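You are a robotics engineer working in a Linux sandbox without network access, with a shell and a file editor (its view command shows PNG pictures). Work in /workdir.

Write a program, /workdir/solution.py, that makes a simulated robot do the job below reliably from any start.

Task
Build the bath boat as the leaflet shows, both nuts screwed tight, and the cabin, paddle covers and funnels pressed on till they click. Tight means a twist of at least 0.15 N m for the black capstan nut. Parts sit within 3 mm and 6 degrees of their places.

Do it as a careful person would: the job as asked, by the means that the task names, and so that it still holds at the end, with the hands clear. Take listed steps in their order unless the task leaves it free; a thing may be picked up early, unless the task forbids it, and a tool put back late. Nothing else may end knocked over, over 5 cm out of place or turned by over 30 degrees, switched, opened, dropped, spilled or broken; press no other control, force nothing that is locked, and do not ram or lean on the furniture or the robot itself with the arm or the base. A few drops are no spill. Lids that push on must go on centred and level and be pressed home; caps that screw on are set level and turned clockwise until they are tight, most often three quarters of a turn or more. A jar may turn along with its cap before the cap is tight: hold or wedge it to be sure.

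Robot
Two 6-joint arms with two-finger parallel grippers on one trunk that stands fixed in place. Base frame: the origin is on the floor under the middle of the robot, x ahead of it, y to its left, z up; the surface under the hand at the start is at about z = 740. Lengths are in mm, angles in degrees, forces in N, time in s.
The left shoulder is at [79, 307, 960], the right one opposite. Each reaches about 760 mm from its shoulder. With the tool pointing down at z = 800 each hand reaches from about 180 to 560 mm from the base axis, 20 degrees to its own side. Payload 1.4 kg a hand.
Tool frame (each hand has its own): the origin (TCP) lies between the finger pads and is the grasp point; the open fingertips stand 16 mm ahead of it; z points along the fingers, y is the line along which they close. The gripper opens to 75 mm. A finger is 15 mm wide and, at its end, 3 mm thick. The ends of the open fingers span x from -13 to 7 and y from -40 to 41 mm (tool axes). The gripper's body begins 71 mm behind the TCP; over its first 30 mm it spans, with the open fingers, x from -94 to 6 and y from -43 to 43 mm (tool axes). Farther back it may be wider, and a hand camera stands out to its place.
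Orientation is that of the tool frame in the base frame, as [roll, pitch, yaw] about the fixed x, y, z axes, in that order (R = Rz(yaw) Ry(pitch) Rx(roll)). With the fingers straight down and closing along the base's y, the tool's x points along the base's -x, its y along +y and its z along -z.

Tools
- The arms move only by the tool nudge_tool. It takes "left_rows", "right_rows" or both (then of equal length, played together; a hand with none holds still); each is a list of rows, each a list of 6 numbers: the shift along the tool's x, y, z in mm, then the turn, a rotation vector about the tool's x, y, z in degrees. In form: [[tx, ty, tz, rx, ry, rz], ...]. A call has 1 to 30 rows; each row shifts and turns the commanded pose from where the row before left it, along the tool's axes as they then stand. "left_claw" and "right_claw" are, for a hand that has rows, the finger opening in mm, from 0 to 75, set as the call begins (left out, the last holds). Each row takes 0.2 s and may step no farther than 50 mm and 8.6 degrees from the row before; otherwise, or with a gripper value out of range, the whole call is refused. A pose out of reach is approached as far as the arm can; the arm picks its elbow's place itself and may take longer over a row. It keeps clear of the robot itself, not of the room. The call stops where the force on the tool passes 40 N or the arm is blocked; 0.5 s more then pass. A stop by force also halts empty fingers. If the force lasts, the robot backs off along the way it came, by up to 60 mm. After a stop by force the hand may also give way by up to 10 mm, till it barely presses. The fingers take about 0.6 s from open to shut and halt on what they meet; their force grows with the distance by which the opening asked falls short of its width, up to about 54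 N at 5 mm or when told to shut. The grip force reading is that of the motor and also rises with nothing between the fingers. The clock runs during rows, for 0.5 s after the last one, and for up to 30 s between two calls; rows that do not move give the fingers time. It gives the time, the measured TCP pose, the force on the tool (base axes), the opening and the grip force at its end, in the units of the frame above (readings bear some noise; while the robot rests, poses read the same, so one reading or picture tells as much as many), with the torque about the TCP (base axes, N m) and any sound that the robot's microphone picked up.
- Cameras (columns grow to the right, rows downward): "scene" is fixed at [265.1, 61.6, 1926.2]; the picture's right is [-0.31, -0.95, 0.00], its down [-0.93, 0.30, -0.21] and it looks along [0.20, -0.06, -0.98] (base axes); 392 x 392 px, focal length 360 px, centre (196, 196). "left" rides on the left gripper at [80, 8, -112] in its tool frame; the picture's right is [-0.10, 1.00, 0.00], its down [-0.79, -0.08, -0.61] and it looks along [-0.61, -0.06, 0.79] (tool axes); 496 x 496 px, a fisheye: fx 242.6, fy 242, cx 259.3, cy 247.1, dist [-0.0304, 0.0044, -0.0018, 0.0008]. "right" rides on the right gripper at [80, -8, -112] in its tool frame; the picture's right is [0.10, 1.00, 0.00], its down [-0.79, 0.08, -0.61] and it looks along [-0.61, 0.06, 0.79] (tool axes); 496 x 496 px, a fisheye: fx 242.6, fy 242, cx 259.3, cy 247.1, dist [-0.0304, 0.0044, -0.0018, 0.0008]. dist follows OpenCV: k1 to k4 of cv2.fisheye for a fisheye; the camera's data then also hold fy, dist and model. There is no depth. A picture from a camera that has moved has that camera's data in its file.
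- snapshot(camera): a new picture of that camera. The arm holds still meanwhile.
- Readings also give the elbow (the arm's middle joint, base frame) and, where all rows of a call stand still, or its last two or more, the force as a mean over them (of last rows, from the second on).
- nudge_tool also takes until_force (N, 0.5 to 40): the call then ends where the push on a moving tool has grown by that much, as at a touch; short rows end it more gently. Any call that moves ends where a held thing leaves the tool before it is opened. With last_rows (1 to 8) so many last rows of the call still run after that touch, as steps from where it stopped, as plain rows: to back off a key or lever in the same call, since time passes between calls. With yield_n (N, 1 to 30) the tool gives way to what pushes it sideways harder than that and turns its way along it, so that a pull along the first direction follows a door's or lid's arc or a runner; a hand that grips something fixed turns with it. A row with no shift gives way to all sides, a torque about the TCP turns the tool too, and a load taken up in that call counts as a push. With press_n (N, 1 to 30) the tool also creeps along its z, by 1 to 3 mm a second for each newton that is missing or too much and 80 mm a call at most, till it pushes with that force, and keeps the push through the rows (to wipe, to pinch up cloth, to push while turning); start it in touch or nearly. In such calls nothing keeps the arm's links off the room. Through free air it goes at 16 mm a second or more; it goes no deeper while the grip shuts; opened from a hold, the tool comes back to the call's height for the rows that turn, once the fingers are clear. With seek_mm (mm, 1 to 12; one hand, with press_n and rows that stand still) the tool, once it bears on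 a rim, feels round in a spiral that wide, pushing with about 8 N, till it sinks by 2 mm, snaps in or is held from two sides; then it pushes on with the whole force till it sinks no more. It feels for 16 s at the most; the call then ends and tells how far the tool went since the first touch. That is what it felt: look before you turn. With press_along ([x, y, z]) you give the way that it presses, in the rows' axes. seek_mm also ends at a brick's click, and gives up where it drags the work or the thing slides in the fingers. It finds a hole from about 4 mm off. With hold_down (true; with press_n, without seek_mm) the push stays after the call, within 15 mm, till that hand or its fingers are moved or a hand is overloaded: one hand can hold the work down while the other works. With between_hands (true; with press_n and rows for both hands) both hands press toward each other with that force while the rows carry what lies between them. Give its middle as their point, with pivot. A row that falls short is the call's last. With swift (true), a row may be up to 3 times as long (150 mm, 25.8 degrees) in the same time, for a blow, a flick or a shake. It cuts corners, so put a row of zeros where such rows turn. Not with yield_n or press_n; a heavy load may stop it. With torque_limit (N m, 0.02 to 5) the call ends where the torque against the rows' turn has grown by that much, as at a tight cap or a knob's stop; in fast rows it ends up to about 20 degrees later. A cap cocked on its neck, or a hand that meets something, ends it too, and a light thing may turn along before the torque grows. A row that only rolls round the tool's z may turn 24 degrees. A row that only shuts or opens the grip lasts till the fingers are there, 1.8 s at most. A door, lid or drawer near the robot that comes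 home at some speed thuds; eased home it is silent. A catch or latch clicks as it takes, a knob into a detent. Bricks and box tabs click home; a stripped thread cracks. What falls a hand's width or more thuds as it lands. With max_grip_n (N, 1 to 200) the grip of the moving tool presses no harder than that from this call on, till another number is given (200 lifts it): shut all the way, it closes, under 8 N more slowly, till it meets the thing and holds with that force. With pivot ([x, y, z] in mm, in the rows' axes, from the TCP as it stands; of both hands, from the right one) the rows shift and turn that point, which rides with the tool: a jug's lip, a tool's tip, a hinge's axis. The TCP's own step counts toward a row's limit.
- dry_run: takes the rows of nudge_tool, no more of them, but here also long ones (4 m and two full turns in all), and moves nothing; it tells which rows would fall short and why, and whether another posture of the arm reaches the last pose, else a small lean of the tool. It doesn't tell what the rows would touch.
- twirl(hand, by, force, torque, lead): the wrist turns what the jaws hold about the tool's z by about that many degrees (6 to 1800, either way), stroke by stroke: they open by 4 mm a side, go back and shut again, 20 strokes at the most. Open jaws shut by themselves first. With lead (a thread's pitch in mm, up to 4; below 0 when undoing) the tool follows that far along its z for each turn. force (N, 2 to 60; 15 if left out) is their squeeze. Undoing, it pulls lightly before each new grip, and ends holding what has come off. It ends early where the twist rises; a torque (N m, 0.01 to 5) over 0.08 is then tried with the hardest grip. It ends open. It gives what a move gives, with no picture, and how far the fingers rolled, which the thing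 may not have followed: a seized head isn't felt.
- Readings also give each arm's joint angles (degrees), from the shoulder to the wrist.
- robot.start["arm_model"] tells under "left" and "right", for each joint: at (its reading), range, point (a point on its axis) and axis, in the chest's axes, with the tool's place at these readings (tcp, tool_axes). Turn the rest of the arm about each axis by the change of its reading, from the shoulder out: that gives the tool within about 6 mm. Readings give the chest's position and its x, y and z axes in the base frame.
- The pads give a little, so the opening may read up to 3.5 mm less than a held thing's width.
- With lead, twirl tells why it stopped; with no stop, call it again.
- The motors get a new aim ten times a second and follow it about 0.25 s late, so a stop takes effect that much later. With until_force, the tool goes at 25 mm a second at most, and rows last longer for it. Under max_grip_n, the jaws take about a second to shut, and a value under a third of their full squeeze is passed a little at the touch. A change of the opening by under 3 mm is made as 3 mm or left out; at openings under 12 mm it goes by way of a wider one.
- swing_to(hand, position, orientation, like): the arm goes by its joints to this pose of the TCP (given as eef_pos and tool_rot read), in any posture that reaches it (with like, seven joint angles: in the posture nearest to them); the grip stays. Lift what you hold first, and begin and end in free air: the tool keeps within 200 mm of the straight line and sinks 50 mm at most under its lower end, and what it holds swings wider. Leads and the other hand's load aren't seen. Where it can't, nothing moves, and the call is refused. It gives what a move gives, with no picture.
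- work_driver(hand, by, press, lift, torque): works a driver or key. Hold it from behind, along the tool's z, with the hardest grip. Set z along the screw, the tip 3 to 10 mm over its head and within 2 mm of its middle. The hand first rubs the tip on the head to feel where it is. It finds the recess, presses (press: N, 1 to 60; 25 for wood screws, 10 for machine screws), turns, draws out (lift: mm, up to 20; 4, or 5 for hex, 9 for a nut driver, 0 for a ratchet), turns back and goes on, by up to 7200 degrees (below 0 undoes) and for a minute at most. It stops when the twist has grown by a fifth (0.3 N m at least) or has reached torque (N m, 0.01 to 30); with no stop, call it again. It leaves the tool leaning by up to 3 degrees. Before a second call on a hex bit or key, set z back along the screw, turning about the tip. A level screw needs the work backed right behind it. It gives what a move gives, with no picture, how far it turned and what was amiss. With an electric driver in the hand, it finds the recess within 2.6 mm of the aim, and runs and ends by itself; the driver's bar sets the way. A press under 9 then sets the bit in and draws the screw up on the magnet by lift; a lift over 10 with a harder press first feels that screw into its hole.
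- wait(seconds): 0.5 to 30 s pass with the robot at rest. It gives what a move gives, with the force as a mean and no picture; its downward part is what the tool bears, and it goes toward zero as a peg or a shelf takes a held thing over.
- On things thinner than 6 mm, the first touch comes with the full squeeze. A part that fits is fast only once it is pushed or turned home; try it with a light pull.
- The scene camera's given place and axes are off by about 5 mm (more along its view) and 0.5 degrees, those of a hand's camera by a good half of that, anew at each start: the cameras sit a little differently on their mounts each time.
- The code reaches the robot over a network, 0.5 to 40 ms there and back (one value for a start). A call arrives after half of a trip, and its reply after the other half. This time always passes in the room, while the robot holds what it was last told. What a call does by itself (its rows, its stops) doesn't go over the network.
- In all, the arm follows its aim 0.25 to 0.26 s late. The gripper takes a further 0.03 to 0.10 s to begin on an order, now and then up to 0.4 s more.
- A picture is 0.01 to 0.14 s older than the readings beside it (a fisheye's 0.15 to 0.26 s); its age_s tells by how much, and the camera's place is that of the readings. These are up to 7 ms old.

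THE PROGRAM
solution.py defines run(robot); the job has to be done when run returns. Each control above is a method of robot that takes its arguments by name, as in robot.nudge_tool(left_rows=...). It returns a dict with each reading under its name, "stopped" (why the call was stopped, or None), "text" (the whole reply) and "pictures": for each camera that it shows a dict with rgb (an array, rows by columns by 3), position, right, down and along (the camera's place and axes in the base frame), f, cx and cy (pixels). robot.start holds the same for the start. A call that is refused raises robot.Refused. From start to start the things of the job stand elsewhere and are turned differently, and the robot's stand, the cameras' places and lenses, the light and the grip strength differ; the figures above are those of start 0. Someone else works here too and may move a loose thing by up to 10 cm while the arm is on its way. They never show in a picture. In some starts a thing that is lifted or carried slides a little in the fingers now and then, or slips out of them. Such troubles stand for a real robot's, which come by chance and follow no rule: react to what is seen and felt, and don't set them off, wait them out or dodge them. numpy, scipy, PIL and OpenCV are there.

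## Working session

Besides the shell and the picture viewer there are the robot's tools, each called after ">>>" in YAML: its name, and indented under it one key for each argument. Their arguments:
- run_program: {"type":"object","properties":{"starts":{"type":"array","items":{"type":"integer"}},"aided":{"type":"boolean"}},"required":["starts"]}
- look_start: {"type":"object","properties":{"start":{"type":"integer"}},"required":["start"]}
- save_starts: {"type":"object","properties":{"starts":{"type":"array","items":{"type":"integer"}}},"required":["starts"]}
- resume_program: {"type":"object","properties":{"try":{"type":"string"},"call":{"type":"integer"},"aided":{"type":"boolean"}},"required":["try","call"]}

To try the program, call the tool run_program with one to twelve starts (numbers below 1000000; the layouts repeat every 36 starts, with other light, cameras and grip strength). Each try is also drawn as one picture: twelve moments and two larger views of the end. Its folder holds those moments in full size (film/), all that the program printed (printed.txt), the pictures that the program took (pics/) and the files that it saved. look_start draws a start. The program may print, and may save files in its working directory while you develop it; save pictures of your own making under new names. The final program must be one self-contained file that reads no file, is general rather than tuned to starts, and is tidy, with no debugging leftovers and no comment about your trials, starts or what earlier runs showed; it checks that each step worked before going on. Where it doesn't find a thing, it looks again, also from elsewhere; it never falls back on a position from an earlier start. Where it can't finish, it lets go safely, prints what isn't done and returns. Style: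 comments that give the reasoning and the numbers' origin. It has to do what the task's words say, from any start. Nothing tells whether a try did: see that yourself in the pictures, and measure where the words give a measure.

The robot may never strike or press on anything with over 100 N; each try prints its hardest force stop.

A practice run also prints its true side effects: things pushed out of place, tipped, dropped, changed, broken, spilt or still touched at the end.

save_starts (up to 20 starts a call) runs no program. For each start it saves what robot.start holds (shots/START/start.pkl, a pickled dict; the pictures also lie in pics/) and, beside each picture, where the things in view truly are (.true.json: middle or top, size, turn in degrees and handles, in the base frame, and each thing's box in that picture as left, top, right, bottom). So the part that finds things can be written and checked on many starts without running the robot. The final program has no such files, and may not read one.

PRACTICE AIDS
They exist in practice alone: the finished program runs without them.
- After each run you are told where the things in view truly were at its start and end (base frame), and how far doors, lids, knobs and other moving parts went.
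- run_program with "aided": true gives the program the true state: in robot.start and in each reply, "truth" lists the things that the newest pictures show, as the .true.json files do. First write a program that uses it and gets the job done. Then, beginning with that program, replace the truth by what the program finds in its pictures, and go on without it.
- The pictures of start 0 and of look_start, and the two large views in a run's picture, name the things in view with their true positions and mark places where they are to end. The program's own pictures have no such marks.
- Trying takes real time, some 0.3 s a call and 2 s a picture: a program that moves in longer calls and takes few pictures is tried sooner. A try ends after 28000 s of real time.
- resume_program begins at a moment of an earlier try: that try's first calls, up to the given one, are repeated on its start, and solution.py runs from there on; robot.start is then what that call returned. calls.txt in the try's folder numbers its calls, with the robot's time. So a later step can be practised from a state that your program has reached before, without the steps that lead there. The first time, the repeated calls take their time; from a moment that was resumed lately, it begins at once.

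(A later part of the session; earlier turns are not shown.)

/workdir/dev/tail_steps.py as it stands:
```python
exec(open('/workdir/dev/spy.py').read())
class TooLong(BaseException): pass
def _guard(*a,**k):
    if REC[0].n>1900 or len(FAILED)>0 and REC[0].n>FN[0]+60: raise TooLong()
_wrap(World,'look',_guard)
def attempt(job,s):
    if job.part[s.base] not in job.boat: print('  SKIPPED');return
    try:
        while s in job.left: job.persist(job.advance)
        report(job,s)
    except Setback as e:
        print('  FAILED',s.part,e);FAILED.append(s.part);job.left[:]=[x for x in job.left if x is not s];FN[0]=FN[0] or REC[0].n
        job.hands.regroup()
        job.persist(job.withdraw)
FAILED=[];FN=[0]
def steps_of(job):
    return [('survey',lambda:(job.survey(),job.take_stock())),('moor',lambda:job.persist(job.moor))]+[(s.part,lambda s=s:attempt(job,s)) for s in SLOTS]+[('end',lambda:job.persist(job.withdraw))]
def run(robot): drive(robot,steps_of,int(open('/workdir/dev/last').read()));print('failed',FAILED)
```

```bash
cd /workdir; cat src/j_job.py
```

```text
from i_hands import *

# ----------------------------------------------------------------------- job

# Survey poses of the left hand (the right one's are mirrored): x, y, z, the way it faces, its tilt forward.
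LOOKOUTS = ((400, 170, 970, -20, 18), (330, 130, 950, -15, 0), (340, 340, 950, 5, 0), (420, 390, 940, 40, 22),
            (520, 350, 920, 5, 30), (500, 140, 920, -10, 30))
TOURS = (0, (-35, 25, -15, 12, 6), (-15, -40, -20, -12, 8))   # offsets to these; what glare hides on one tour shows on the next
LOOSE = ('rudder', 'wheelhouse', 'life ring', 'mast')   # nothing holds these down
STOWED = ('wheels', 'ballast bar')                      # nor these, till the deck is on
LEDGES = {'deck': RIM + DECK, 'cabin': RIM + DECK + CABIN + 2}   # heights on the boat where a dropped part may lie


class Job:
    def __init__(self, robot):
        self.robot, self.things = robot, kit()
        self.world = World(robot, self.things)
        self.part = {thing.name: thing for thing in self.things}
        self.boat = [self.part['hull']]   # the parts that move as one
        self.left = list(SLOTS)           # the steps still to do
        self.pictures, self.grips, self.misses, self.hemmed_in, self.setbacks = [], {}, [], [], []
        self.table, self.hands, self.berth, self.moored = None, None, None, None

    def lookout(self, arm, k, offset=0):
        x, y, z, facing, tilt = np.add(LOOKOUTS[k], offset)
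        return arm.joints_for(shift(x, arm.sign * y, z) @ turn(z=arm.sign * facing) @ turn(y=180 - tilt))

    def glance(self, arm, q):
        """Go to q, take a picture and calibrate on the fingers and the hull."""
        world, hull = self.world, self.part['hull']
        with suppress(Setback):   # a picture from nearby will do
            arm.follow(q)
        picture = world.look(arm)
        self.pictures.append(picture)
        world.observe(picture)
        if hull.T is None:
            for score, T in sightings(world, [picture], hull)[:1]:
                if score > 0.45:
                    world.place(hull, shift(T[0, 3], T[1, 3], TABLE_Z) @ turn(z=heading(T[:, 0])), [25, 25, 0.1, 0.05, 0.05, 6])
        if hull.T is not None:
            world.observe(picture, hull)

    def tour(self, offset=0):
        for arm in self.world.arms:
            for k in range(len(LOOKOUTS)):
                self.glance(arm, [self.lookout(arm, k, offset)])
            arm.swing(arm.parked)

    def calibrate(self, arm):
        """Look at the hull in postures as unlike each other as may be, so that each joint's error shows."""
        visited, home = [arm.q], self.lookout(arm, 0)
        for k in range(8):
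            target = apply(self.part['hull'].T, [60 * (k % 3 - 1), 0, 20])
            T = viewpoints(arm, target, (330, 260)[k % 2])
            x, y, z = np.concatenate([apply(T, BODY_POINTS), fingers_at(T, 75)], axis=1).T
            # The room isn't known yet, but the space over the middle of the table is free, short of the leaning leaflet.
            free = (x > SHELF) & (x < np.minimum(490 + LEAN * (z - TABLE_Z), 620)) & (np.abs(y) < 480) & (z > TABLE_Z + 110)
            options = arm.joints_for(T[free.all(0)])
            if len(options):
                apart = np.linalg.norm((options[:, None] - visited) * [1, 1, 1, 1, 1, 0.4], axis=2).min(1)
                visited.append(options[np.argmax(apart)])
                self.glance(arm, [home, visited[-1]])
        with suppress(Setback):
            arm.follow([home, arm.parked])

    def survey(self):
        for arm in self.world.arms:
            arm.swing(arm.parked)
        doubt = self.world.P.copy()
        hull = self.part['hull']
        for offset in TOURS:
            if hull.T is None:
                self.tour(offset)
        if hull.T is None:
            raise Setback('the hull is nowhere to be seen')
        for arm in self.world.arms:
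            self.calibrate(arm)
        # The first pictures were fitted from a poor guess, so start the filter anew from where it has got to.
        for _ in range(2):
            self.world.P = doubt.copy()
            self.world.loosen(hull, [25, 25, 0.1, 0.05, 0.05, 6])
            self.world.review(self.pictures[::-1], [None, hull])

    def take_stock(self):
        """Find all parts in the survey's pictures. The small pale ones come last: they resemble patches of the cabin."""
        world, part = self.world, self.part
        pale = [part['ballast bar'], part['wheelhouse']]
        sought = [thing for thing in self.things if thing.colours]
        part['leaflet'].T = leaflet_pose(self.pictures)
        for offset in TOURS:
            missing = [thing for thing in sought if thing.T is None]
            if missing and offset:
                self.tour(offset)
            for late in (False, True):
                assign(world, self.pictures, [thing for thing in missing if (thing in pale) == late], self.things)
        if part['wheels'].T is not None and part['mast'].T is not None:
            wheels, mast = part['wheels'].middle(), part['mast'].middle()
            world.place(part['holder'], shift(*wheels[:2], TABLE_Z) @ turn(z=heading(mast - wheels) - heading(SOCKET)), LYING)
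            for thing in self.things:
                if thing.T is not None and thing.pinches and not thing.perches:
                    allow_leaning(world, thing, [part['holder']])
        world.review(self.pictures, [thing for thing in sought if thing.T is not None])
        for thing in sought:
            thing.lost = thing.T is None
        self.table = Table(world, self.pictures)
        self.pictures = []
        self.hands = Hands(world, self.table, self.boat)

    def views_of(self, place, distance):
        """Three views of a place for a free hand: the steepest, and two from other sides."""
        relief, views = self.table.relief(), []
        for arm in sorted(self.world.arms, key=lambda arm: np.linalg.norm(place - arm.shoulder) + 300 * bool(arm.held)):
            T = viewpoints(arm, place, distance)
            T = T[relief.admits(arm, T) & (relief.over(fingers_at(T, 75), 14) > (90 if arm.held else 25))]
            sights = unit((T @ arm.mount)[:, :3, 3] - place)
            merit = sights[:, 2].copy()
            while len(T) and len(views) < 3:
                k = np.argmax(merit)
                views.append((arm, T[k]))
                merit -= np.maximum(0.5 - np.linalg.norm(sights - sights[k], axis=1), 0)
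        return views

    def spot(self, thing, pictures, stands, level, enough):
        """Search pictures for a thing that stands so, this high over the table. Places where it was missed twice don't count."""
        world, relief, holder = self.world, self.table.relief(), self.part['holder']
        others = [other for other in self.things if other.T is not None and not other.holder]
        misses = np.reshape([place for other, place in self.misses if other is thing], (-1, 3))
        near = grown(relief.room.astype(np.uint8), 60) > 0
        if relief.leaflet is not None:   # its drawings show the very parts
            near &= convex_region(apply(relief.leaflet, self.part['leaflet'].shape.corners)) == 0

        def allowed(place):
            borne = thing in self.boat or relief.grown[14][cells(place)] > TABLE_Z + level - 5
            return borne and near[cells(place)] and (np.linalg.norm(misses - place, axis=1) < 20).sum() < 2
        thing.stands = [raised(stand, level) for stand in stands]
        small = [other for other in others if other.shape.radius < 80 and 0 < other.middle()[2] - TABLE_Z - level < 49
                 and (other in self.boat or still_there(pictures, other))]
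        assign(world, pictures, [thing], small, enough, allowed)
        if thing.T is not None and thing not in self.boat[1:]:
            if level == 0 and stands is not thing.perches and holder.T is not None:
                thing.T = raised(thing.T, PLATE * (gap_to(footprint(holder, holder.T), thing.middle()) < -2))
            allow_leaning(world, thing, others)
            proper = laid_flat(thing, thing.T, thing.rests + thing.perches)
            thing.tumbled = bool(np.linalg.norm(twist_to(thing.T, proper)[3:]) > 30)

    def find(self, thing):
        """Look for a thing that isn't where it was: first around there, then all over the table, and on the boat too."""
        world, pictures = self.world, []
        was = {other: other.T for other in (self.boat if thing in self.boat else [thing])}
        laden = thing.name == 'deck' and thing in self.boat   # little of its colour shows then, so its outline has to decide
        if thing in self.boat:
            ways = [(thing.rests, (inv(self.boat[0].T) @ thing.T)[2, 3])]
        else:
            levels = [0] + [level for name, level in LEDGES.items() if self.part[name] in self.boat]
            ways = [(thing.perches, 0)] * len(thing.perches) + [(thing.rests + thing.tumbles, level) for level in levels]
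        views = [(arm, arm.pose_at(self.lookout(arm, k))) for arm in world.arms for k in range(len(LOOKOUTS))]
        if thing.T is not None:
            self.misses.append((thing, thing.middle()))
            views = self.views_of(np.r_[thing.middle()[:2], TABLE_Z], 290) + views[::1 if thing.middle()[1] > 0 else -1]
        thing.lost = True
        for arm, T in views:
            self.hands.use(arm)
            travel(arm, self.table.relief(), T, None if arm.held else 75)
            pictures.append(world.look(arm))
            for stands, level in ways if len(pictures) > 1 else ():
                for other in was:
                    other.T = None
                self.spot(thing, pictures, stands, level, 0.12 if laden else np.interp(len(pictures), [2, len(views)], [0.55, 0.25]))
                if thing.T is not None:
                    for other in set(was) - {thing}:
                        world.tie(other, thing, thing.T @ inv(was[thing]) @ was[other], [0.3] * 6)
                    if not laden or world.observe(pictures[-1], thing, 0.9):
                        thing.lost = False
                        return
                for other in was:
                    other.T = was[other]
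        self.misses = []
        raise Setback(f'the {thing.name} is nowhere to be seen')

    def fetch(self, thing, goal):
        """Get the thing into a hand that can bring it to its goal. Returns the symmetry it will get there with."""
        for arm in self.world.arms:
            if arm.held not in (None, thing):
                self.fetch(arm.held, None)
        if thing.shape not in self.grips:
            self.grips[thing.shape] = Grips(thing)
        for _ in range(7):
            if thing.lost:
                self.find(thing)
            route = Route(self.table, thing, self.grips[thing.shape], goal)
            if not thing.holder:
                hold = route.first_hold()
                if np.isinf(hold.cost) and self.drift() > 20 and thing not in self.hemmed_in:
                    self.hemmed_in.append(thing)
                    raise OutOfReach(f'the boat lies in the way to the {thing.name}')
                if np.isinf(hold.cost):
                    thing.lost = True   # even if it can't be towed: it may have been mistaken
                    try:
                        tow = self.table.tow(thing)
                    except Setback:
                        break
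                    self.hands.drag([thing], *tow)
                    self.misses = []
                    continue
                self.hands.pick(thing, hold)
                if np.isinf(route.best_stop().cost):   # it doesn't sit in the fingers as planned
                    continue
            stop = route.best_stop()
            if np.isinf(stop.cost):
                raise OutOfReach(f'no way to put down the {thing.name}')
            if stop.symmetry is not None:
                return stop.symmetry
            self.hands.put_down(thing, stop.pose)
            if goal is None:
                return None
        self.make_room(thing)
        raise Setback(f'the {thing.name} gets no nearer to its place')

    def make_room(self, thing):
        """Set aside the loose part that is most in the way of a hand that leans out to a thing, if there is one."""
        back = min((arm.shoulder - thing.middle() for arm in self.world.arms), key=np.linalg.norm)
        way = depth_in(grown(convex_region(thing.middle() + np.outer([95, 140], unit(back * [1, 1, 0]))), 90))
        loose = [other for other in self.things if other.pinches and other.T is not None and other not in self.boat]
        other, berth = max(loose, key=lambda other: way[cells(other.middle())]), self.table.reserved
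        if way[cells(other.middle())]:
            self.table.reserved = berth | (way > 0)
            try:
                self.fetch(other, None)
            finally:
                self.table.reserved = berth

    def moor(self):
        """Set the hull where both hands can work on it."""
        hull, *fixed = (self.part[name] for name in ('hull', 'holder', 'leaflet', 'deck'))
        if not hull.holder:
            self.berth, blocking = self.table.berth(hull, self.part['rudder'], fixed)
            for thing in blocking:
                self.fetch(thing, None)
        if self.berth is not None:
            self.fetch(hull, self.berth)
            self.hands.put_down(hull, self.berth)
        self.moored = hull.T

    def drift(self):
        """How far the ends of the boat have been pushed from where it was moored."""
        ends = [(-150, 0, 0), (150, 0, 0)]
        if self.moored is None:
            return 0.0
        return np.linalg.norm(apply(self.boat[0].T, ends) - apply(self.moored, ends), axis=1).max()

    def keep_berth(self, leeway):
        """If the boat has drifted farther than this, slide it back."""
        for give in (15, 22, 30, 30):   # mm by which the arm may bend before the boat slides
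            if self.drift() < leeway:
                return
            self.hands.drag(self.boat, *self.table.haul(self.boat, self.moored, give))
            leeway, self.misses = min(leeway, 35), []
            self.find(self.hands.landmarks(None)[0])

    def sits(self, slot, arm=None, wanted=2, slack=1):
        """Whether a part is on its place, but for the last of the way. One view can't tell high from near, so it takes two."""
        world, hands, thing, base = self.world, self.hands, self.part[slot.part], self.part[slot.base]
        seats = slot.T @ thing.symmetries
        seat = seats[np.argmax(((base.T @ seats)[:, :3, :3] * thing.T[:3, :3]).sum((1, 2)))]
        height = np.clip((thing.T - base.T @ seat)[2, 3], 0, slot.rest)
        world.tie(thing, base, raised(base.T @ seat, height), [1.2, 1.2, 2.5, 2.5, 2.5, 1.5])
        world.jostle(self.boat, 1, 0.4)
        marks = [other for other in hands.landmarks(base) if other is not thing]

        def right():
            off = twist_to(base.T @ seat, thing.T)
            print('   misfit', count, off)   # dbg
            off[2] -= np.clip(off[2], 0, 1.5 * slot.rest)
            if slot.screws:   # once on its post a nut can't be askew; and if it has caught, it must not be lifted again
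                return np.linalg.norm(off[:3]) < 6
            return (np.linalg.norm(off.reshape(2, 3), axis=1) / slack < slot.within).all()
        count = sum(thing in hands.see(eye, *marks, thing, unsettled=thing) for eye in (hands.watcher, arm) if eye)
        for eye, T in self.views_of(thing.middle(), 200):
            if count >= wanted and right():
                return True
            hands.use(eye)
            travel(eye, self.table.relief(), T, None if eye.held else 75)
            count += thing in hands.see(eye, *marks, thing, unsettled=thing)
        thing.lost = count == 0
        return count > 0 and right()

    def audit(self):
        """Look over the parts that only lie on the boat. One that has been knocked off its place is next to be mounted."""
        loose = LOOSE if self.part['deck'] in self.boat else LOOSE + STOWED
        for slot in SLOTS:
            if slot.part in loose and slot not in self.left and not self.sits(slot, wanted=1, slack=2):
                self.boat.remove(self.part[slot.part])
                self.left.insert(0, slot)
                raise Setback(f'something has displaced the {slot.part}')

    def mount(self, slot):
        thing, base, hands, arm = self.part[slot.part], self.part[slot.base], self.hands, None
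        if thing not in self.boat:
            goal = RUDDER_HALFWAY if slot.part == 'rudder' and self.part['deck'] in self.boat else slot
            symmetry = self.fetch(thing, base.T @ goal.T)
            arm = thing.holder
            if len(self.setbacks) % 4 == 2:   # another part may be in its way
                self.audit()
            try:
                hands.insert(thing, goal, base, symmetry)
            except Setback:
                if not hands.clicked():   # the click's jolt may stop the arm
                    raise
            self.boat.append(thing)
            hands.release(arm)
        if not (slot.spot and hands.clicked()) and not self.sits(slot, arm):
            self.boat.remove(thing)
            raise Setback(f'the {thing.name} does not sit right')
        if slot.screws:
            arm = hands.screw(thing, slot, base)
            if not self.sits(slot, arm, 1) or (thing.T - base.T @ slot.T)[2, 3] > 3:
                thing.lost = False
                raise Setback(f'the {thing.name} is not down on the deck')
        if slot.spot:
            if not hands.clicked():
                hands.press(thing, slot.spot)
            self.world.tie(thing, base, frame(thing.T, (base.T @ slot.T)[:3, 3]), [0.3] * 6)

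    def advance(self):
        """Mount the next part. After the last one, make sure that all still sit."""
        cramped = self.setbacks and isinstance(self.setbacks[-1], OutOfReach)
        if cramped and len(self.boat) == 1:
            self.moor()
        if self.left:
            self.keep_berth(20 if cramped else 80 if len(self.setbacks) < 4 else np.inf)
            self.mount(self.left[0])
            del self.left[0]
        if not self.left:
            self.audit()

    def persist(self, step):
        """Carry out a step; after a setback, see how things stand and go on from there."""
        self.setbacks = []
        while len(self.setbacks) < 16:
            try:
                if self.setbacks:
                    self.hands.regroup()
                for thing in self.boat:
                    if thing.lost:
                        self.find(thing)
                return step()
            except Setback as setback:
                self.setbacks.append(setback.with_traceback(None))   # which would keep its pictures in memory
            except (ValueError, IndexError, cv2.error) as error:   # such as a fit to a picture that shows nothing
                self.setbacks.append(Setback(f'a picture or a plan made no sense ({error})'))
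                print('  SETBACK ERROR', __import__('traceback').format_exc())   # dbg
            print(f'Setback: {self.setbacks[-1]}.')
        raise self.setbacks[-1]

    def withdraw(self):
        """Lay down whatever is still held, and get both hands clear."""
        for arm in self.world.arms:
            if arm.held:
                self.fetch(arm.held, None)
        self.hands.use(None)


def run(robot):
    job = Job(robot)
    try:
        job.survey()
        job.take_stock()
        with suppress(Setback):   # the boat may still be built where it lies
            job.persist(job.moor)
        for _ in range(len(SLOTS) + 5):   # a few steps may have to be done again
            if job.left:
                job.persist(job.advance)
    except Setback as setback:
        print(f'Stopped: {setback}.')
    print(f'Not done: {", ".join(slot.part for slot in job.left)}.' if job.left else 'The boat is built.')
    if job.hands:
        try:
            job.persist(job.withdraw)
        except Setback as setback:
            print(f'The hands are not clear: {setback}.')
```

```bash
cd /workdir; cat src/i_hands.py
```

```text
from h_plan import *

# ------------------------------------------------------------------ handling

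SQUEEZE = 30   # N: holds the heaviest part ten times over, and is harmless to hard plastic
PITCH = 1.25   # of the posts' M8 thread
TIGHT = 0.27   # N m: the 0.15 asked for, and more than the joints' friction can add to the reading


class Hands:
    """Takes, lays down and fits parts, aiming by the hand's own camera."""

    def __init__(self, world, table, boat):
        self.world, self.table, self.boat = world, table, boat
        self.watcher = None   # the idle arm, while its camera is on the work
        self.untried = {}     # for each slot, how little each aim has been tried

    def use(self, arm, aim=None):
        """Only one arm works at a time; the other waits, raised, on its own side."""
        for other in sorted(self.world.arms, key=lambda other: other is not self.watcher):
            other.aimed = None
            if (other is not arm or other is self.watcher) and np.abs(other.q - other.parked).max() > 5:
                travel(other, self.table.relief(), other.pose_at(other.parked))
        self.watcher = None
        if arm:
            arm.aimed = aim

    def clicked(self):
        """Whether a click was heard since the last part was brought to the boat."""
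        return any(arm.clicks for arm in self.world.arms)

    # ---- looking

    def see(self, arm, *things, unsettled=None):
        """Take a picture and fit these things in it, in this order. Returns the fits of those that were found."""
        world, found = self.world, {}
        picture = world.look(arm)
        for thing in things:
            if thing.holder is arm:
                world.jostle([thing], 0.2, 0.3)
                upsets = [world.sliding([thing], 3, 6), world.sliding([thing], 6, 25)]
            elif thing.holder:
                upsets = [world.sliding([thing], 3, 6)]
            elif thing is unsettled:
                upsets = [world.spread(thing, [4, 4, 6, 8, 8, 6])]
            elif thing not in self.boat:
                upsets = [world.sliding([thing], 8, 10), world.spread(thing, [5, 5, 5, 12, 12, 8])]
            else:
                upsets = [] if set(found) & set(self.boat) else [world.sliding(self.boat, 8, 4)]
            fit = world.observe(picture, thing, 0.56, upsets)
            if fit:
                found[thing] = fit
        return found

    def landmarks(self, base):
        """The big parts of the boat, and the base; the deck first, as it hides most of the hull."""
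        return sorted((thing for thing in self.boat if thing is base or thing.name in ('hull', 'deck', 'roof')),
                      key=lambda thing: thing.name != 'deck')

    def sees_boat(self, arm, base):
        """Look at the held part and the boat, with both cameras if they are there. Whether enough of the boat showed."""
        held = [arm.held] * bool(arm.held)
        fits = list(self.see(arm, *held, *self.landmarks(base)).items())
        if self.watcher:
            fits += self.see(self.watcher, *self.landmarks(base), *held).items()
        return sum(fit.length for thing, fit in fits if thing in self.boat) > 100

    def check_boat(self, arm, base):
        if not self.sees_boat(arm, base):
            self.landmarks(None)[0].lost = True
            raise Setback('the boat is not where it was')

    def approach(self, arm, T, base, claw=None, poses=()):
        """Go to a pose over the boat, and make sure where the boat is. Given the poses to come, the other camera joins in."""
        world, relief = self.world, self.table.relief()
        travel(arm, relief, T, claw)
        world.jostle(self.boat, 2, 0.7)
        if poses:
            world.jostle([arm.held], 1.5, 1)
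            path = vantage(world, relief, arm, base, poses)
            if path is not None:
                self.watcher = world.other(arm)
                self.watcher.follow(path, 75)
        self.check_boat(arm, base)

    # ---- taking and laying down

    def close_in(self, arm, thing, tool, claw):
        """Come near a thing on the table, looking at it from two distances. tool gives the pose for a distance."""
        self.use(arm, tool(0))
        travel(arm, self.table.relief(), tool(BACK_OFF), claw)
        depth = apply(thing.T, thing.shape.corners)[:, 2].max() - apply(tool(0), (0, 0, 16))[2]
        world, scores = self.world, np.zeros(2)
        for back in (BACK_OFF, np.clip(depth + 4, 18, 32)):
            arm.settle(tool(back), back / 5, turn_tolerance=3)
            world.jostle([thing], 1.5, 1.5)
            if not self.see(arm, thing):
                thing.lost = True
                raise Setback(f'the {thing.name} is not where it was')
            if thing.name in ('cabin', 'roof'):   # from afar, these look the same end for end
                scores += [try_pose(world, world.newest, thing, thing.T @ turn(z=angle)).score for angle in (0, 180)]
                print('   ends', scores * 100)   # dbg
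        if scores[1] > scores[0] + 0.04:
            thing.T = thing.T @ turn(z=180)
            raise Setback(f'the {thing.name} lies the other way round')

    def pick(self, thing, hold):
        arm, world = hold.arm, self.world

        def tool(back):
            middle = apply(thing.T, hold.middle)
            return shift(*middle) @ turn(z=hold.skew) @ shift(*-middle) @ thing.T @ hold.pose @ shift(z=-back)
        self.close_in(arm, thing, tool, hold.opening)
        arm.settle(tool(0), 1.2, turn_tolerance=1.5, tries=3)
        if arm.force[2] > 5 and (arm.pose() - tool(0))[2, 3] > 4:
            world.jostle([thing], 3, 3)
            raise Setback(f'a finger has come down on top of the {thing.name}')
        T = inv(arm.pose()) @ thing.T
        arm.grip(0, max_grip_n=SQUEEZE)
        askew = 2.4 * (arm.opening - hold.width - 2)   # degrees, for a rod between pads 12 mm wide
        if arm.opening < max(hold.width - 5, 1.5) or askew > abs(hold.skew):
            world.jostle([thing], 4, 8)
            thing.lost = arm.opening < 1.5
            raise Setback(f'the fingers missed the {thing.name}')
        # The fingers centre the pinch between them and, unless it jams, turn it square to themselves.
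        middle = apply(T, hold.middle)
        closing = T[:3, :3] @ hold.pose[:3, 1]
        square = frame(rot(unit(np.cross(closing, [0, 1, 0])) * (angle_between(closing, [0, 1, 0]) - max(askew, 0))))
        pinch = middle * [1, 0, 1]
        world.place(thing, shift(*pinch) @ square @ shift(*-middle) @ T, [1.5, 0.5, 1, 1, 1.5, 1.5], arm, pinch)
        arm.held, arm.pinch, arm.span, arm.planned = thing, pinch, arm.opening, hold
        arm.step_to(raised(arm.pose(), 35), learn=False, speed=0.2)
        self.see(arm, thing)

    def let_go(self, arm):
        """Book the held thing as standing where it is now."""
        thing, arm.held = arm.held, None
        self.world.place(thing, thing.pose(), LYING)

    def release(self, arm):
        """Open by 5 mm a side, which no part has anything in the way of, and back off along the fingers."""
        self.let_go(arm)
        arm.grip(arm.opening + 10)
        arm.step_to(arm.pose() @ shift(z=-BACK_OFF), learn=False, speed=0.25)
        arm.swing(arm.command)

    def put_down(self, thing, T):
        arm, relief = thing.holder, self.table.relief()
        self.use(arm, T @ inv(thing.T))
        travel(arm, relief, raised(arm.aimed, 20))
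        self.see(arm, thing)
        tool = T @ inv(thing.T)
        if np.isinf(hold_costs(arm, relief, raised(tool, 3)[None], arm.opening + 10)[0]):
            # It has turned in the fingers, and the hand has no room to follow: let it down on a corner.
            tool = raised(arm.aimed, max(TABLE_Z - apply(arm.aimed @ thing.T, thing.shape.corners)[:, 2].min(), -2))
        arm.settle(raised(tool, 5), 2.5, turn_tolerance=2)
        arm.step_to(raised(tool, -2.5), learn=False, speed=0.1)
        self.release(arm)
        self.world.place(thing, laid_flat(thing, thing.T, thing.rests), LYING)
        thing.lost = not self.see(arm, thing)

    def drag(self, things, arm, touch, way):
        """Slide things along with 6 N on their top: the rubber fingertips grip far better than the table does."""
        first = things[0]
        if first in self.boat:
            self.use(arm, first.T @ touch)
            self.approach(arm, raised(arm.aimed, 30), None, 40)
        else:
            self.close_in(arm, first, lambda back: first.T @ touch @ shift(z=-back), 40)
        arm.grip(0)
        arm.settle(first.T @ touch, 1.5, tries=2)
        arm.push(arm.command, 6)
        arm.sweep(shift(*way) @ arm.pose(), force=6)
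        for thing in things:
            thing.T = shift(*way) @ thing.T
        arm.step_to(raised(arm.pose(), 45), learn=False, speed=0.25)

    # ---- fitting

    def insert(self, thing, slot, base, symmetry):
        """Slide a held part onto its place.

        The parts have about 0.6 mm of play, and the arm lands as far off from stroke to stroke.
        So it tries with a light touch till the part sinks; rubbing or pressing would drag the boat.
        """
        arm, world = thing.holder, self.world

        def seat():
            return base.T @ slot.T @ symmetry

        def tool(height):
            return raised(seat(), height) @ inv(thing.T)

        def offset():   # under load, the arm bends and reads too low
            return thing.pose()[:3, 3] - seat()[:3, 3] + 0.4 * max(arm.force[2], 0) * UP

        def look():
            self.sees_boat(arm, base)
            if np.linalg.norm(twist_to(held, thing.T)[3:]) > 10:
                raise Setback(f'the {thing.name} has turned in the fingers')

        def slide_home():
            """Whether the part goes all the way, rather than tipping or slipping in the fingers."""
            for _ in range(5):
                if offset()[2] > slot.rest + 1.5 and arm.force[2] < 7:
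                    arm.go_on(min(offset()[2] - slot.rest + 2, 14), 0)
                    print('   home', offset(), arm.force)   # dbg
            if arm.force[2] > 4:   # or the hand would spring down as it lets go
                arm.swing(arm.q)
            world.jostle(self.boat, 1, 0.4)
            world.jostle([thing], 1, 2)
            self.sees_boat(arm, base)
            print('   there', offset(), twist_to(seat(), thing.pose())[3:], arm.force)   # dbg
            return (self.clicked() or offset()[2] - slot.rest < np.clip(0.5 * (slot.depth - slot.rest), 3.7, 6)
                    and np.linalg.norm(offset()[:2]) < 3 and np.linalg.norm(twist_to(seat(), thing.pose())[3:5]) < 7)
        self.use(arm, tool(0))
        held, arm.clicks, world.other(arm).clicks = thing.T, 0, 0
        # It comes from the side that is away from whatever stands next to its place: first high enough for
        # the other camera to see it over the hull's side, then low enough not to land on that neighbour.
        shifts = 5 * about(2, np.arange(0, 360, 15))[..., 0]
        heights = self.table.relief().over(load_points(arm, frame(None, shifts) @ tool(slot.depth + 8)), 6)
        aside = 8 * unit(shifts[heights > 0].sum(0).round())
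        self.approach(arm, shift(*aside) @ tool(max(slot.depth + 18, 36)), base, None,
                      [tool(slot.depth), tool(0), tool(slot.depth + 30), tool(0) @ shift(z=-BACK_OFF)])
        if aside.any():
            arm.step_to(shift(*aside) @ tool(slot.depth + 8), learn=False, speed=0.2)
        aims = np.mgrid[-3:3.1:0.25, -3:3.1:0.25].reshape(2, -1).T
        chance = (1 + (aims ** 2).sum(1) / 1.8) ** -3.0   # of the part being truly centred when it seems to be there
        # Misses before a setback count half: some of the error lies in the boat's place, and some in the grip.
        untried = self.untried[slot] = np.sqrt(self.untried.get(slot, np.ones(len(aims))))
        way = arm.way_down(tool(slot.depth + 3), aside / 2)
        print('   aside', aside, way)   # dbg
        lead, jams = way * DEAD_BAND, 0
        for attempt in range(20):
            aim = aims[np.argmax(chance * untried)]
            new = arm.come_down(shift(*aim) @ tool(slot.depth + 3), way, lead)
            if np.linalg.norm(arm.force) > 9:
                raise Setback(f'something is in the way of the {thing.name}')
            if np.linalg.norm(arm.force) < 3.5:
                lead = new if lead is None else lead + (new - lead) / min(attempt + 1, 3)
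            look()
            print('   hover', aim, offset() - slot.depth * UP, twist_to(seat(), thing.pose())[3:], arm.force)   # dbg
            if offset()[2] > slot.depth - 2.3:
                here, meant = (np.exp(-0.5 * ((aims - place) ** 2).sum(1) / 0.55 ** 2) for place in (offset()[:2], aim))
                if (chance * untried) @ (here - 0.15 * meant) < 0 or offset()[2] > slot.depth + 10:
                    continue
                untried *= 1 - 0.6 * here
                arm.go_on(offset()[2] - slot.depth + 5.5, way)
                if offset()[2] > slot.depth - 2.3 and arm.force[2] < 1.3:   # only friction has held it back
                    arm.go_on(3, way)
                print('   down', offset() - slot.depth * UP, arm.force)   # dbg
            if offset()[2] < slot.depth - 2.3:
                if slide_home():
                    arm.clashes = world.other(arm).clashes = 0
                    return
                arm.step_to(raised(arm.pose(), slot.depth + 8 - offset()[2]), learn=False, speed=0.15)
                look()
                jams += 1
                if jams == 6:
                    break
            world.jostle(self.boat, 0.3, 0.1)
        raise Setback(f'the {thing.name} does not go on')

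    def screw(self, nut, slot, base):
        """Turn a nut down its post, stroke by stroke, till it is tight.

        The hand presses down meanwhile: unweighted, the boat would turn along at 0.06 N m.
        """
        world, seat = self.world, base.T @ slot.T
        gap = np.clip(nut.T[2, 3] - seat[2, 3], slot.rest / 2, slot.rest)   # its height is hard to see, black as it is

        def tool(yaw, height=0.0):   # the fingertips reach to 6 mm from the nut's underside
            return frame(about(2, yaw) @ DOWN, apply(base.T @ slot.T, (0, 0, gap + 22 + height)))
        # The longest stroke that an arm has room for, with 20 degrees to spare; it spans whole ribs of the nut.
        costs = np.array([hold_costs(arm, self.table.relief(nut), tool(np.arange(0, 360, 5)), 36) for arm in world.arms])
        costs = np.array([np.max([np.roll(costs, k, axis=1) for k in range(9 * ribs + 5)], axis=0) + 12 / ribs for ribs in (1, 2, 3, 4)])
        if np.isinf(costs.min()):
            raise OutOfReach(f'no hand stands upright over the {nut.name}')
        ribs, which, k = np.unravel_index(np.argmin(costs), costs.shape)
        arm, start, stroke = world.arms[which], 5 * k, 45 * (ribs + 1)
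        print('   screw', arm.side, start, stroke, costs.min(), gap)   # dbg
        self.use(arm)
        self.approach(arm, tool(start, 36), base, 44)
        arm.settle(tool(start, 25), 2, tries=3)
        for count in range(3600 // stroke):
            arm.settle(tool(start), 1.5, tries=3)
            if arm.force[2] > 8:
                raise Setback(f'a finger has come down on top of the {nut.name}')
            arm.follow([arm.command] * 2 + [arm.q + arm.spring(arm.q, 13)], claw=0, max_grip_n=SQUEEZE)
            if abs(arm.opening - 26) > 4:
                raise Setback(f'the fingers missed the {nut.name}')
            # No stroke is quite centred, so each walks the boat off a little; the next one brings it back.
            way = np.clip((seat - tool(0))[:3, 3], -7, 7) * [1, 1, 0] - PITCH * stroke / 360 * UP
            tight = count == 0 and gap <= slot.rest / 2 and self.tighten(arm)   # after a setback it may be down already
            try:
                if not tight:
                    arm.sweep(frame(tool(start - stroke), arm.pose()[:3, 3] + way), -stroke, 13, torque_limit=0.1)
            except Setback:
                tight = self.tighten(arm)
            turned = wrap(start - heading(-arm.pose()[:, 0]) - 100) + 100
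            print('   stroke', round(turned), arm.force, arm.torque, arm.opening, arm.pose()[:3, 3] - tool(0)[:3, 3], way)   # dbg
            gap = 0 if tight else max(gap - PITCH * turned / 360, 0)
            world.tie(nut, base, raised(base.T @ slot.T, gap), [0.2] * 6)
            if tight:
                arm.grip(40)
                arm.step_to(raised(arm.pose(), 45), learn=False, speed=0.25)
            else:
                arm.sweep(frame(tool(start), np.r_[arm.pose()[:2, 3], tool(0, 3)[2, 3]]), turned, claw=40)
            world.jostle(self.boat, 4, 3)
            self.check_boat(arm, base)
            if tight:
                return arm
        raise Setback(f'the {nut.name} does not get tight')

    def tighten(self, arm):
        """Wind on in small steps. The twist must show both in the reading and in how far the last joint trails."""
        arm.follow([arm.command, arm.q + arm.spring(arm.q, 15)], claw=0, max_grip_n=200)
        T, start = arm.pose(), arm.q - arm.joints_for(arm.pose())
        angle = twist = 0.0
        while twist <= TIGHT and angle < (9 if twist < 0.08 else 24):
            angle += 3 if twist < 0.17 else 1.5   # a tight nut takes up to 0.08 N m more with each degree
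            q = start + arm.joints_for(twisted(T, np.r_[0, 0, 0, -angle * UP]))
            arm.follow([q + arm.spring(q, 15 + angle / 4)])
            twist = min(arm.torque[2], ((arm.command - arm.q - DEAD_BAND) * STIFFNESS)[5])
            print('   tighten', angle, round(twist, 2), arm.torque[2], arm.force)   # dbg
        arm.swing(arm.q)
        return twist > TIGHT

    def press(self, thing, spot):
        """Press on a spot with shut fingertips, harder and harder, till it clicks."""
        relief, arms = self.table.relief(), self.world.arms
        T = np.array([self.table.touches(arm, apply(thing.T, spot), 30) for arm in arms])
        costs = np.array([hold_costs(arm, relief, raised(poses, 4), 0) for arm, poses in zip(arms, T)]) + 16 * (1 + T[..., 2, 2])
        if np.isinf(costs.min()):
            raise OutOfReach(f'no hand gets at the {thing.name}')
        which, k = np.unravel_index(np.argmin(costs), costs.shape)
        arm, offset = arms[which], T[which, k, :3, 3] - apply(thing.T, spot)

        def tool(height):
            return frame(T[which, k], apply(thing.T, spot) + offset + height * UP)
        self.use(arm, tool(0))
        self.approach(arm, tool(25), thing, 40)
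        arm.grip(0)
        way = arm.way_down(tool(3), 4 * unit(apply(thing.T, spot) - apply(self.boat[0].T, (-10, 0, 0))) * ('cover' in thing.name))
        lead = arm.come_down(tool(3), way, way * DEAD_BAND)
        self.sees_boat(arm, thing)
        if np.linalg.norm(twist_to(arm.pose(), tool(3))[:2]) > 1.5:
            arm.come_down(tool(3), way, lead)
        arm.go_on(8, way)
        touch = arm.command
        for force in (10, 18, 25, 31, 35):
            arm.push(touch, force)
            print('   pushed', arm.side, force, apply(arm.pose(), (0, 0, 16)) - apply(thing.T, spot), arm.force)   # dbg
            if self.clicked():
                break
        arm.push(touch, 0)
        arm.step_to(tool(45), learn=False, speed=0.25)
        arm.grip(50)
        if not self.clicked():
            raise Setback(f'the {thing.name} does not click')

    def regroup(self):
        """After a setback: note what didn't work, and get the hands clear, the watching one first."""
        for arm in sorted(self.world.arms, key=lambda arm: arm is not self.watcher):
            if arm.held and (arm.opening < 1.5 or 'left the tool' in str(arm.reply['stopped'])):
                arm.held.lost = True
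                self.let_go(arm)
            if arm.aimed is not None:
                arm.failed.append(arm.aimed)
            if arm.held:
                arm.planned.failures += 1
            with suppress(Setback):
                if arm is self.watcher:
                    travel(arm, self.table.relief(), arm.pose_at(arm.parked))
                    self.watcher = None
                elif arm.pose()[2, 3] < TABLE_Z + 160:
                    arm.swing(arm.q)
                    if not arm.held:
                        arm.grip(arm.opening + 12)
                    arm.follow(np.clip(arm.joints_for(raised(arm.pose() @ shift(z=-15), 20)[None]), LOWEST, HIGHEST), speed=0.2)
```

```bash
cd /workdir; dev/lg 045_61 10 "see |vantage" | cut -c1-170 | head -120; sed -n '824,830p;843,849p' runs/045*61/calls.txt | cut -c1-400
```

```text
== 10 red cover call 868
Setback: the boat lies in the way to the red cover.
 drag hull [373 -23 771] -86 left touch [-107 -23 46] lean 5 way [37 41 -0] call 871
 find deck call 879
 sightings deck [(0.3, 388, -10, 789), (0.22, 388, -10, 789)]
 found at [389 -10 790] up [-0 -0 1] call 884
 drag red cover [763 321 749] -8 left touch [2 14 20] lean 45 way [-138 -24 0] call 884
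 find red cover call 894
 sightings red cover [(0.88, 655, 321, 748)]
 found at [655 321 749] up [0 0 -1] call 899
 pick red cover left at [655 321] lean 30 w 36.5 skew 0 cost 24.3 call 899
 held: span 35.8 pinch [-0.5 -0.1 14.1] planned [0 0 13.5] turned [-0.6 0.4 0.8]
 put red cover at [496 296] lean 30 call 909
 #910 {'stopped': 'stopped in row 5 (left hand): the held thing left the tool; the commanded pose is now the m
Setback: stopped in row 5 (left hand): the held thing left the tool; the commanded pose is now the measured on
 find red cover call 913
 sightings red cover [(0.92, 662, 320, 749)]
 found at [663 320 749] up [0 0 -1] call 918
 pick red cover left at [663 320] lean 30 w 36.5 skew 0 cost 24.4 call 918
 held: span 36.5 pinch [1.5 -0 14.8] planned [0 0 13.5] turned [2.2 0.4 -1.5]
 put red cover at [532 344] lean 30 call 928
 pick red cover left at [531 345] lean 10 w 56.0 skew 0 cost 2.4 call 937
Setback: the fingers missed the red cover.
 pick red cover left at [531 343] lean 10 w 56.0 skew 0 cost 4.4 call 946
Setback: the fingers missed the red cover.
 pick red cover left at [529 343] lean 0 w 36.5 skew 0 cost 5.8 call 957
 held: span 36.2 pinch [1.2 -0.1 3.6] planned [0 0 8] turned [0.3 -4.5 0]
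 put red cover at [436 272] lean 10 call 966
 pick red cover left at [433 268] lean 10 w 56.0 skew 0 cost 2.4 call 974
Setback: the fingers missed the red cover.
 pick red cover left at [435 267] lean 10 w 56.0 skew 0 cost 4.4 call 983
Setback: the fingers missed the red cover.
 pick red cover left at [435 267] lean 0 w 36.5 skew 0 cost 5.8 call 992
 #999 {'stopped': 'stopped in row 9 (left hand): the held thing left the tool; the commanded pose is now the m
Setback: stopped in row 9 (left hand): the held thing left the tool; the commanded pose is now the measured on
 find red cover call 1002
 sightings red cover [(0.84, 442, 267, 749)]
 found at [443 267 749] up [0 0 -1] call 1006
 pick red cover left at [443 267] lean 0 w 36.5 skew 0 cost 21.9 call 1006
 held: span 36.5 pinch [0.7 -0.2 12.1] planned [0 0 11] turned [0.4 -0.9 0.5]
 put red cover at [496 296] lean 1 call 1015
 find red cover call 1024
 sightings red cover [(0.87, 494, 299, 749)]
 found at [494 299 749] up [0 0 -1] call 1028
 pick red cover left at [494 299] lean 50 w 56.0 skew 0 cost 18.2 call 1028
 held: span 55.4 pinch [-0.3 0.1 11.7] planned [0 0 11] turned [-0.1 0.1 0.2]
 put red cover at [496 296] lean 40 call 1037
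 find red cover call 1045
 sightings red cover []
 sightings red cover []
 sightings red cover []
 sightings red cover []
 sightings red cover []
 sightings red cover []
 sightings red cover []
 sightings red cover []
 sightings red cover []
 sightings red cover []
 sightings red cover []
 sightings red cover []
 sightings red cover []
 sightings red cover []
 sightings red cover []
 sightings red cover []
 sightings red cover []
 sightings red cover []
 sightings red cover []
 sightings red cover []
 sightings red cover []
 sightings red cover []
 sightings red cover []
 sightings red cover []
 sightings red cover []
 sightings red cover []
 sightings red cover []
 sightings red cover []
 sightings red cover []
 sightings red cover []
 sightings red cover []
 sightings red cover []
 sightings red cover []
 sightings red cover []
 sightings red cover []
 sightings red cover []
 sightings red cover []
 sightings red cover []
 sightings red cover []
 sightings red cover []
 sightings red cover []
 sightings red cover []
Setback: the red cover is nowhere to be seen.
 find red cover call 1076
 sightings red cover [(0.89, 497, 293, 758)]
 found at [498 294 758] up [0 1 0] call 1081
 pick red cover left at [498 294] lean 40 w 56.0 skew 0 cost 9.1 call 1081
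 held: span 55.4 pinch [-0.6 0.1 6.8] planned [0 0 8] turned [0.3 0.1 -0]
 put red cover at [436 -220] lean 50 call 1091
 pick red cover right at [438 -222] lean 10 w 56.0 skew 0 cost 2.4 call 1101
Setback: the fingers missed the red cover.
 find red cover call 1122
 sightings red cover [(0.72, 447, -204, 749)]
 found at [448 -204 749] up [0 0 1] call 1126
 pick red cover right at [448 -204] lean 10 w 56.0 skew 0 cost 4.4 call 1126
 held: span 55.4 pinch [0.4 -0 8.1] planned [0 0 8] turned [0.1 0.2 -0.3]
 insert red cover lean 10 call 1134
 aside [8 -0 0] [1 1 1 -1 1 -1]
Setback: something is in the way of the red cover.
 misfit 1 [0.1 -1.1 15.1 -0.5 -1 0]
 misfit 2 [1.4 -18.5 11 -21.9 -2.9 -0.9]
 misfit 3 [1.5 -13.7 5.1 -20.1 0.3 7.1]
Setback: something has displaced the rudder.
 put red cover at [472 -364] lean 11 call 1156
 pick rudder left at [395 152] lean 5 w 12.8 skew 0 cost 2.3 call 1166
 held: span 13.4 pinch [-5.3 0.1 15.4] planned [-0 0 8] turned [1 21.8 -0.2]
 insert rudder lean 7 call 1177
 aside [-0 0 0] [-1 1 1 -1 -1 1]
 hover [0 0] [-1.9 0.9 3.2] [0.3 0.3 0.4] [-0.1 0.6 0.8]
 hover [0 0] [0.4 -1.1 3.7] [-0.1 -0.5 0.1] [0.1 -0.1 0.9]
 down [-0.3 -1.3 0.9] [0.1 0.4 4.6]
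 hover [0 0] [-0.1 -0.7 2] [-0.2 0.1 -0.2] [-0.1 0.2 0.5]
824 1678.8 s snapshot
825 1681.5 s nudge_tool
826 1683.0 s nudge_tool
827 1684.6 s nudge_tool
828 1685.3 s swing_to
829 1686.5 s nudge_tool
830 1688.2 s nudge_tool
843 1718.4 s nudge_tool
844 1720.1 s nudge_tool
845 1721.8 s nudge_tool
846 1723.5 s nudge_tool
847 1724.4 s nudge_tool
848 1725.1 s swing_to
849 1726.2 s nudge_tool
```

```bash
cd /workdir; cat dev/build.py; python3 dev/build.py; wc solution.py; grep -n "dbg\|pickle\|open(\|truth" solution.py; awk 'length>132' solution.py | wc -l; awk '{print length}' solution.py | sort -n | tail -3; python3 -m pyflakes solution.py 2>&1 | head; python3 -c "import solution"; sed -n 1,60p solution.py; grep -n "print(" solution.py
```

```text
# concatenates src/*.py into solution.py; with an argument appends dev/<arg>.py as a development tail
import glob,re,sys
parts=[]
for f in sorted(glob.glob('/workdir/src/[a-z]_*.py')):
    parts.append(re.sub(r'^from [a-z]_\w+ import \*\n','',open(f).read(),flags=re.M).strip('\n'))
text='\n\n\n'.join(parts)+'\n'
if len(sys.argv)==1: text=re.sub(r'^.*# dbg\n','',text,flags=re.M)
else:
    text="import os\nos.environ['OMP_NUM_THREADS']=os.environ['OPENBLAS_NUM_THREADS']='1'\n"+text+"\n\nimport sys\nsys.path.insert(0,'/workdir/dev')\nfrom harness import *\n"+open(f'/workdir/dev/{sys.argv[1]}.py').read()
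open('/workdir/solution.py','w').write(text)
  2675  18633 145609 solution.py
8
137
137
140
python3.13: No module named pyflakes
from contextlib import suppress
from itertools import product
from types import SimpleNamespace

import cv2
import numpy as np
from scipy.linalg import eigh
from scipy.spatial import cKDTree
from scipy.spatial.transform import Rotation

# ------------------------------------------------------------------ geometry
# Poses are 4 x 4 matrices in mm. A twist is (shift in mm, rotation vector in degrees).

RAD = np.pi / 180
UP = np.array([0.0, 0.0, 1.0])


def unit(v):
    v = np.asarray(v, float)
    return v / (np.linalg.norm(v, axis=-1, keepdims=True) + 1e-12)


def rot(vector):
    return cv2.Rodrigues(np.asarray(vector, float) * RAD)[0]


def about(axis, angle):
    """Rotation matrices about axis 0, 1 or 2 for any array of angles."""
    R = np.zeros(np.shape(angle) + (3, 3))
    i, j = (axis + 1) % 3, (axis + 2) % 3
    R[..., axis, axis] = 1
    R[..., i, i] = R[..., j, j] = np.cos(np.multiply(angle, RAD))
    R[..., j, i] = np.sin(np.multiply(angle, RAD))
    R[..., i, j] = -R[..., j, i]
    return R


def rotvec(R):
    return Rotation.from_matrix(R[:3, :3]).as_rotvec(degrees=True)


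def frame(R=None, p=(0, 0, 0)):
    R = np.eye(3) if R is None else R[..., :3, :3]
    T = np.zeros(np.broadcast_shapes(R.shape[:-2], np.shape(p)[:-1]) + (4, 4))
    T[..., :3, :3], T[..., :3, 3], T[..., 3, 3] = R, p, 1
    return T


def shift(x=0.0, y=0.0, z=0.0):
    return frame(None, (x, y, z))


def turn(x=0.0, y=0.0, z=0.0):
    return frame(rot((x, y, z)))


def inv(T):
    return frame(T[:3, :3].T, -T[:3, :3].T @ T[:3, 3])


1397:def footprint(thing, T):
1408:    taken = [footprint(thing, thing.T) for thing in others if thing.T is not None and not thing.holder]
1420:            taken.append(footprint(thing, thing.T))
1426:    if any(gap_to(footprint(other, other.T), corner) < 2 for other in others for corner in corners):
2438:                thing.T = raised(thing.T, PLATE * (gap_to(footprint(holder, holder.T), thing.middle()) < -2))
2647:            print(f'Setback: {self.setbacks[-1]}.')
2669:        print(f'Stopped: {setback}.')
2670:    print(f'Not done: {", ".join(slot.part for slot in job.left)}.' if job.left else 'The boat is built.')
2675:            print(f'The hands are not clear: {setback}.')
```

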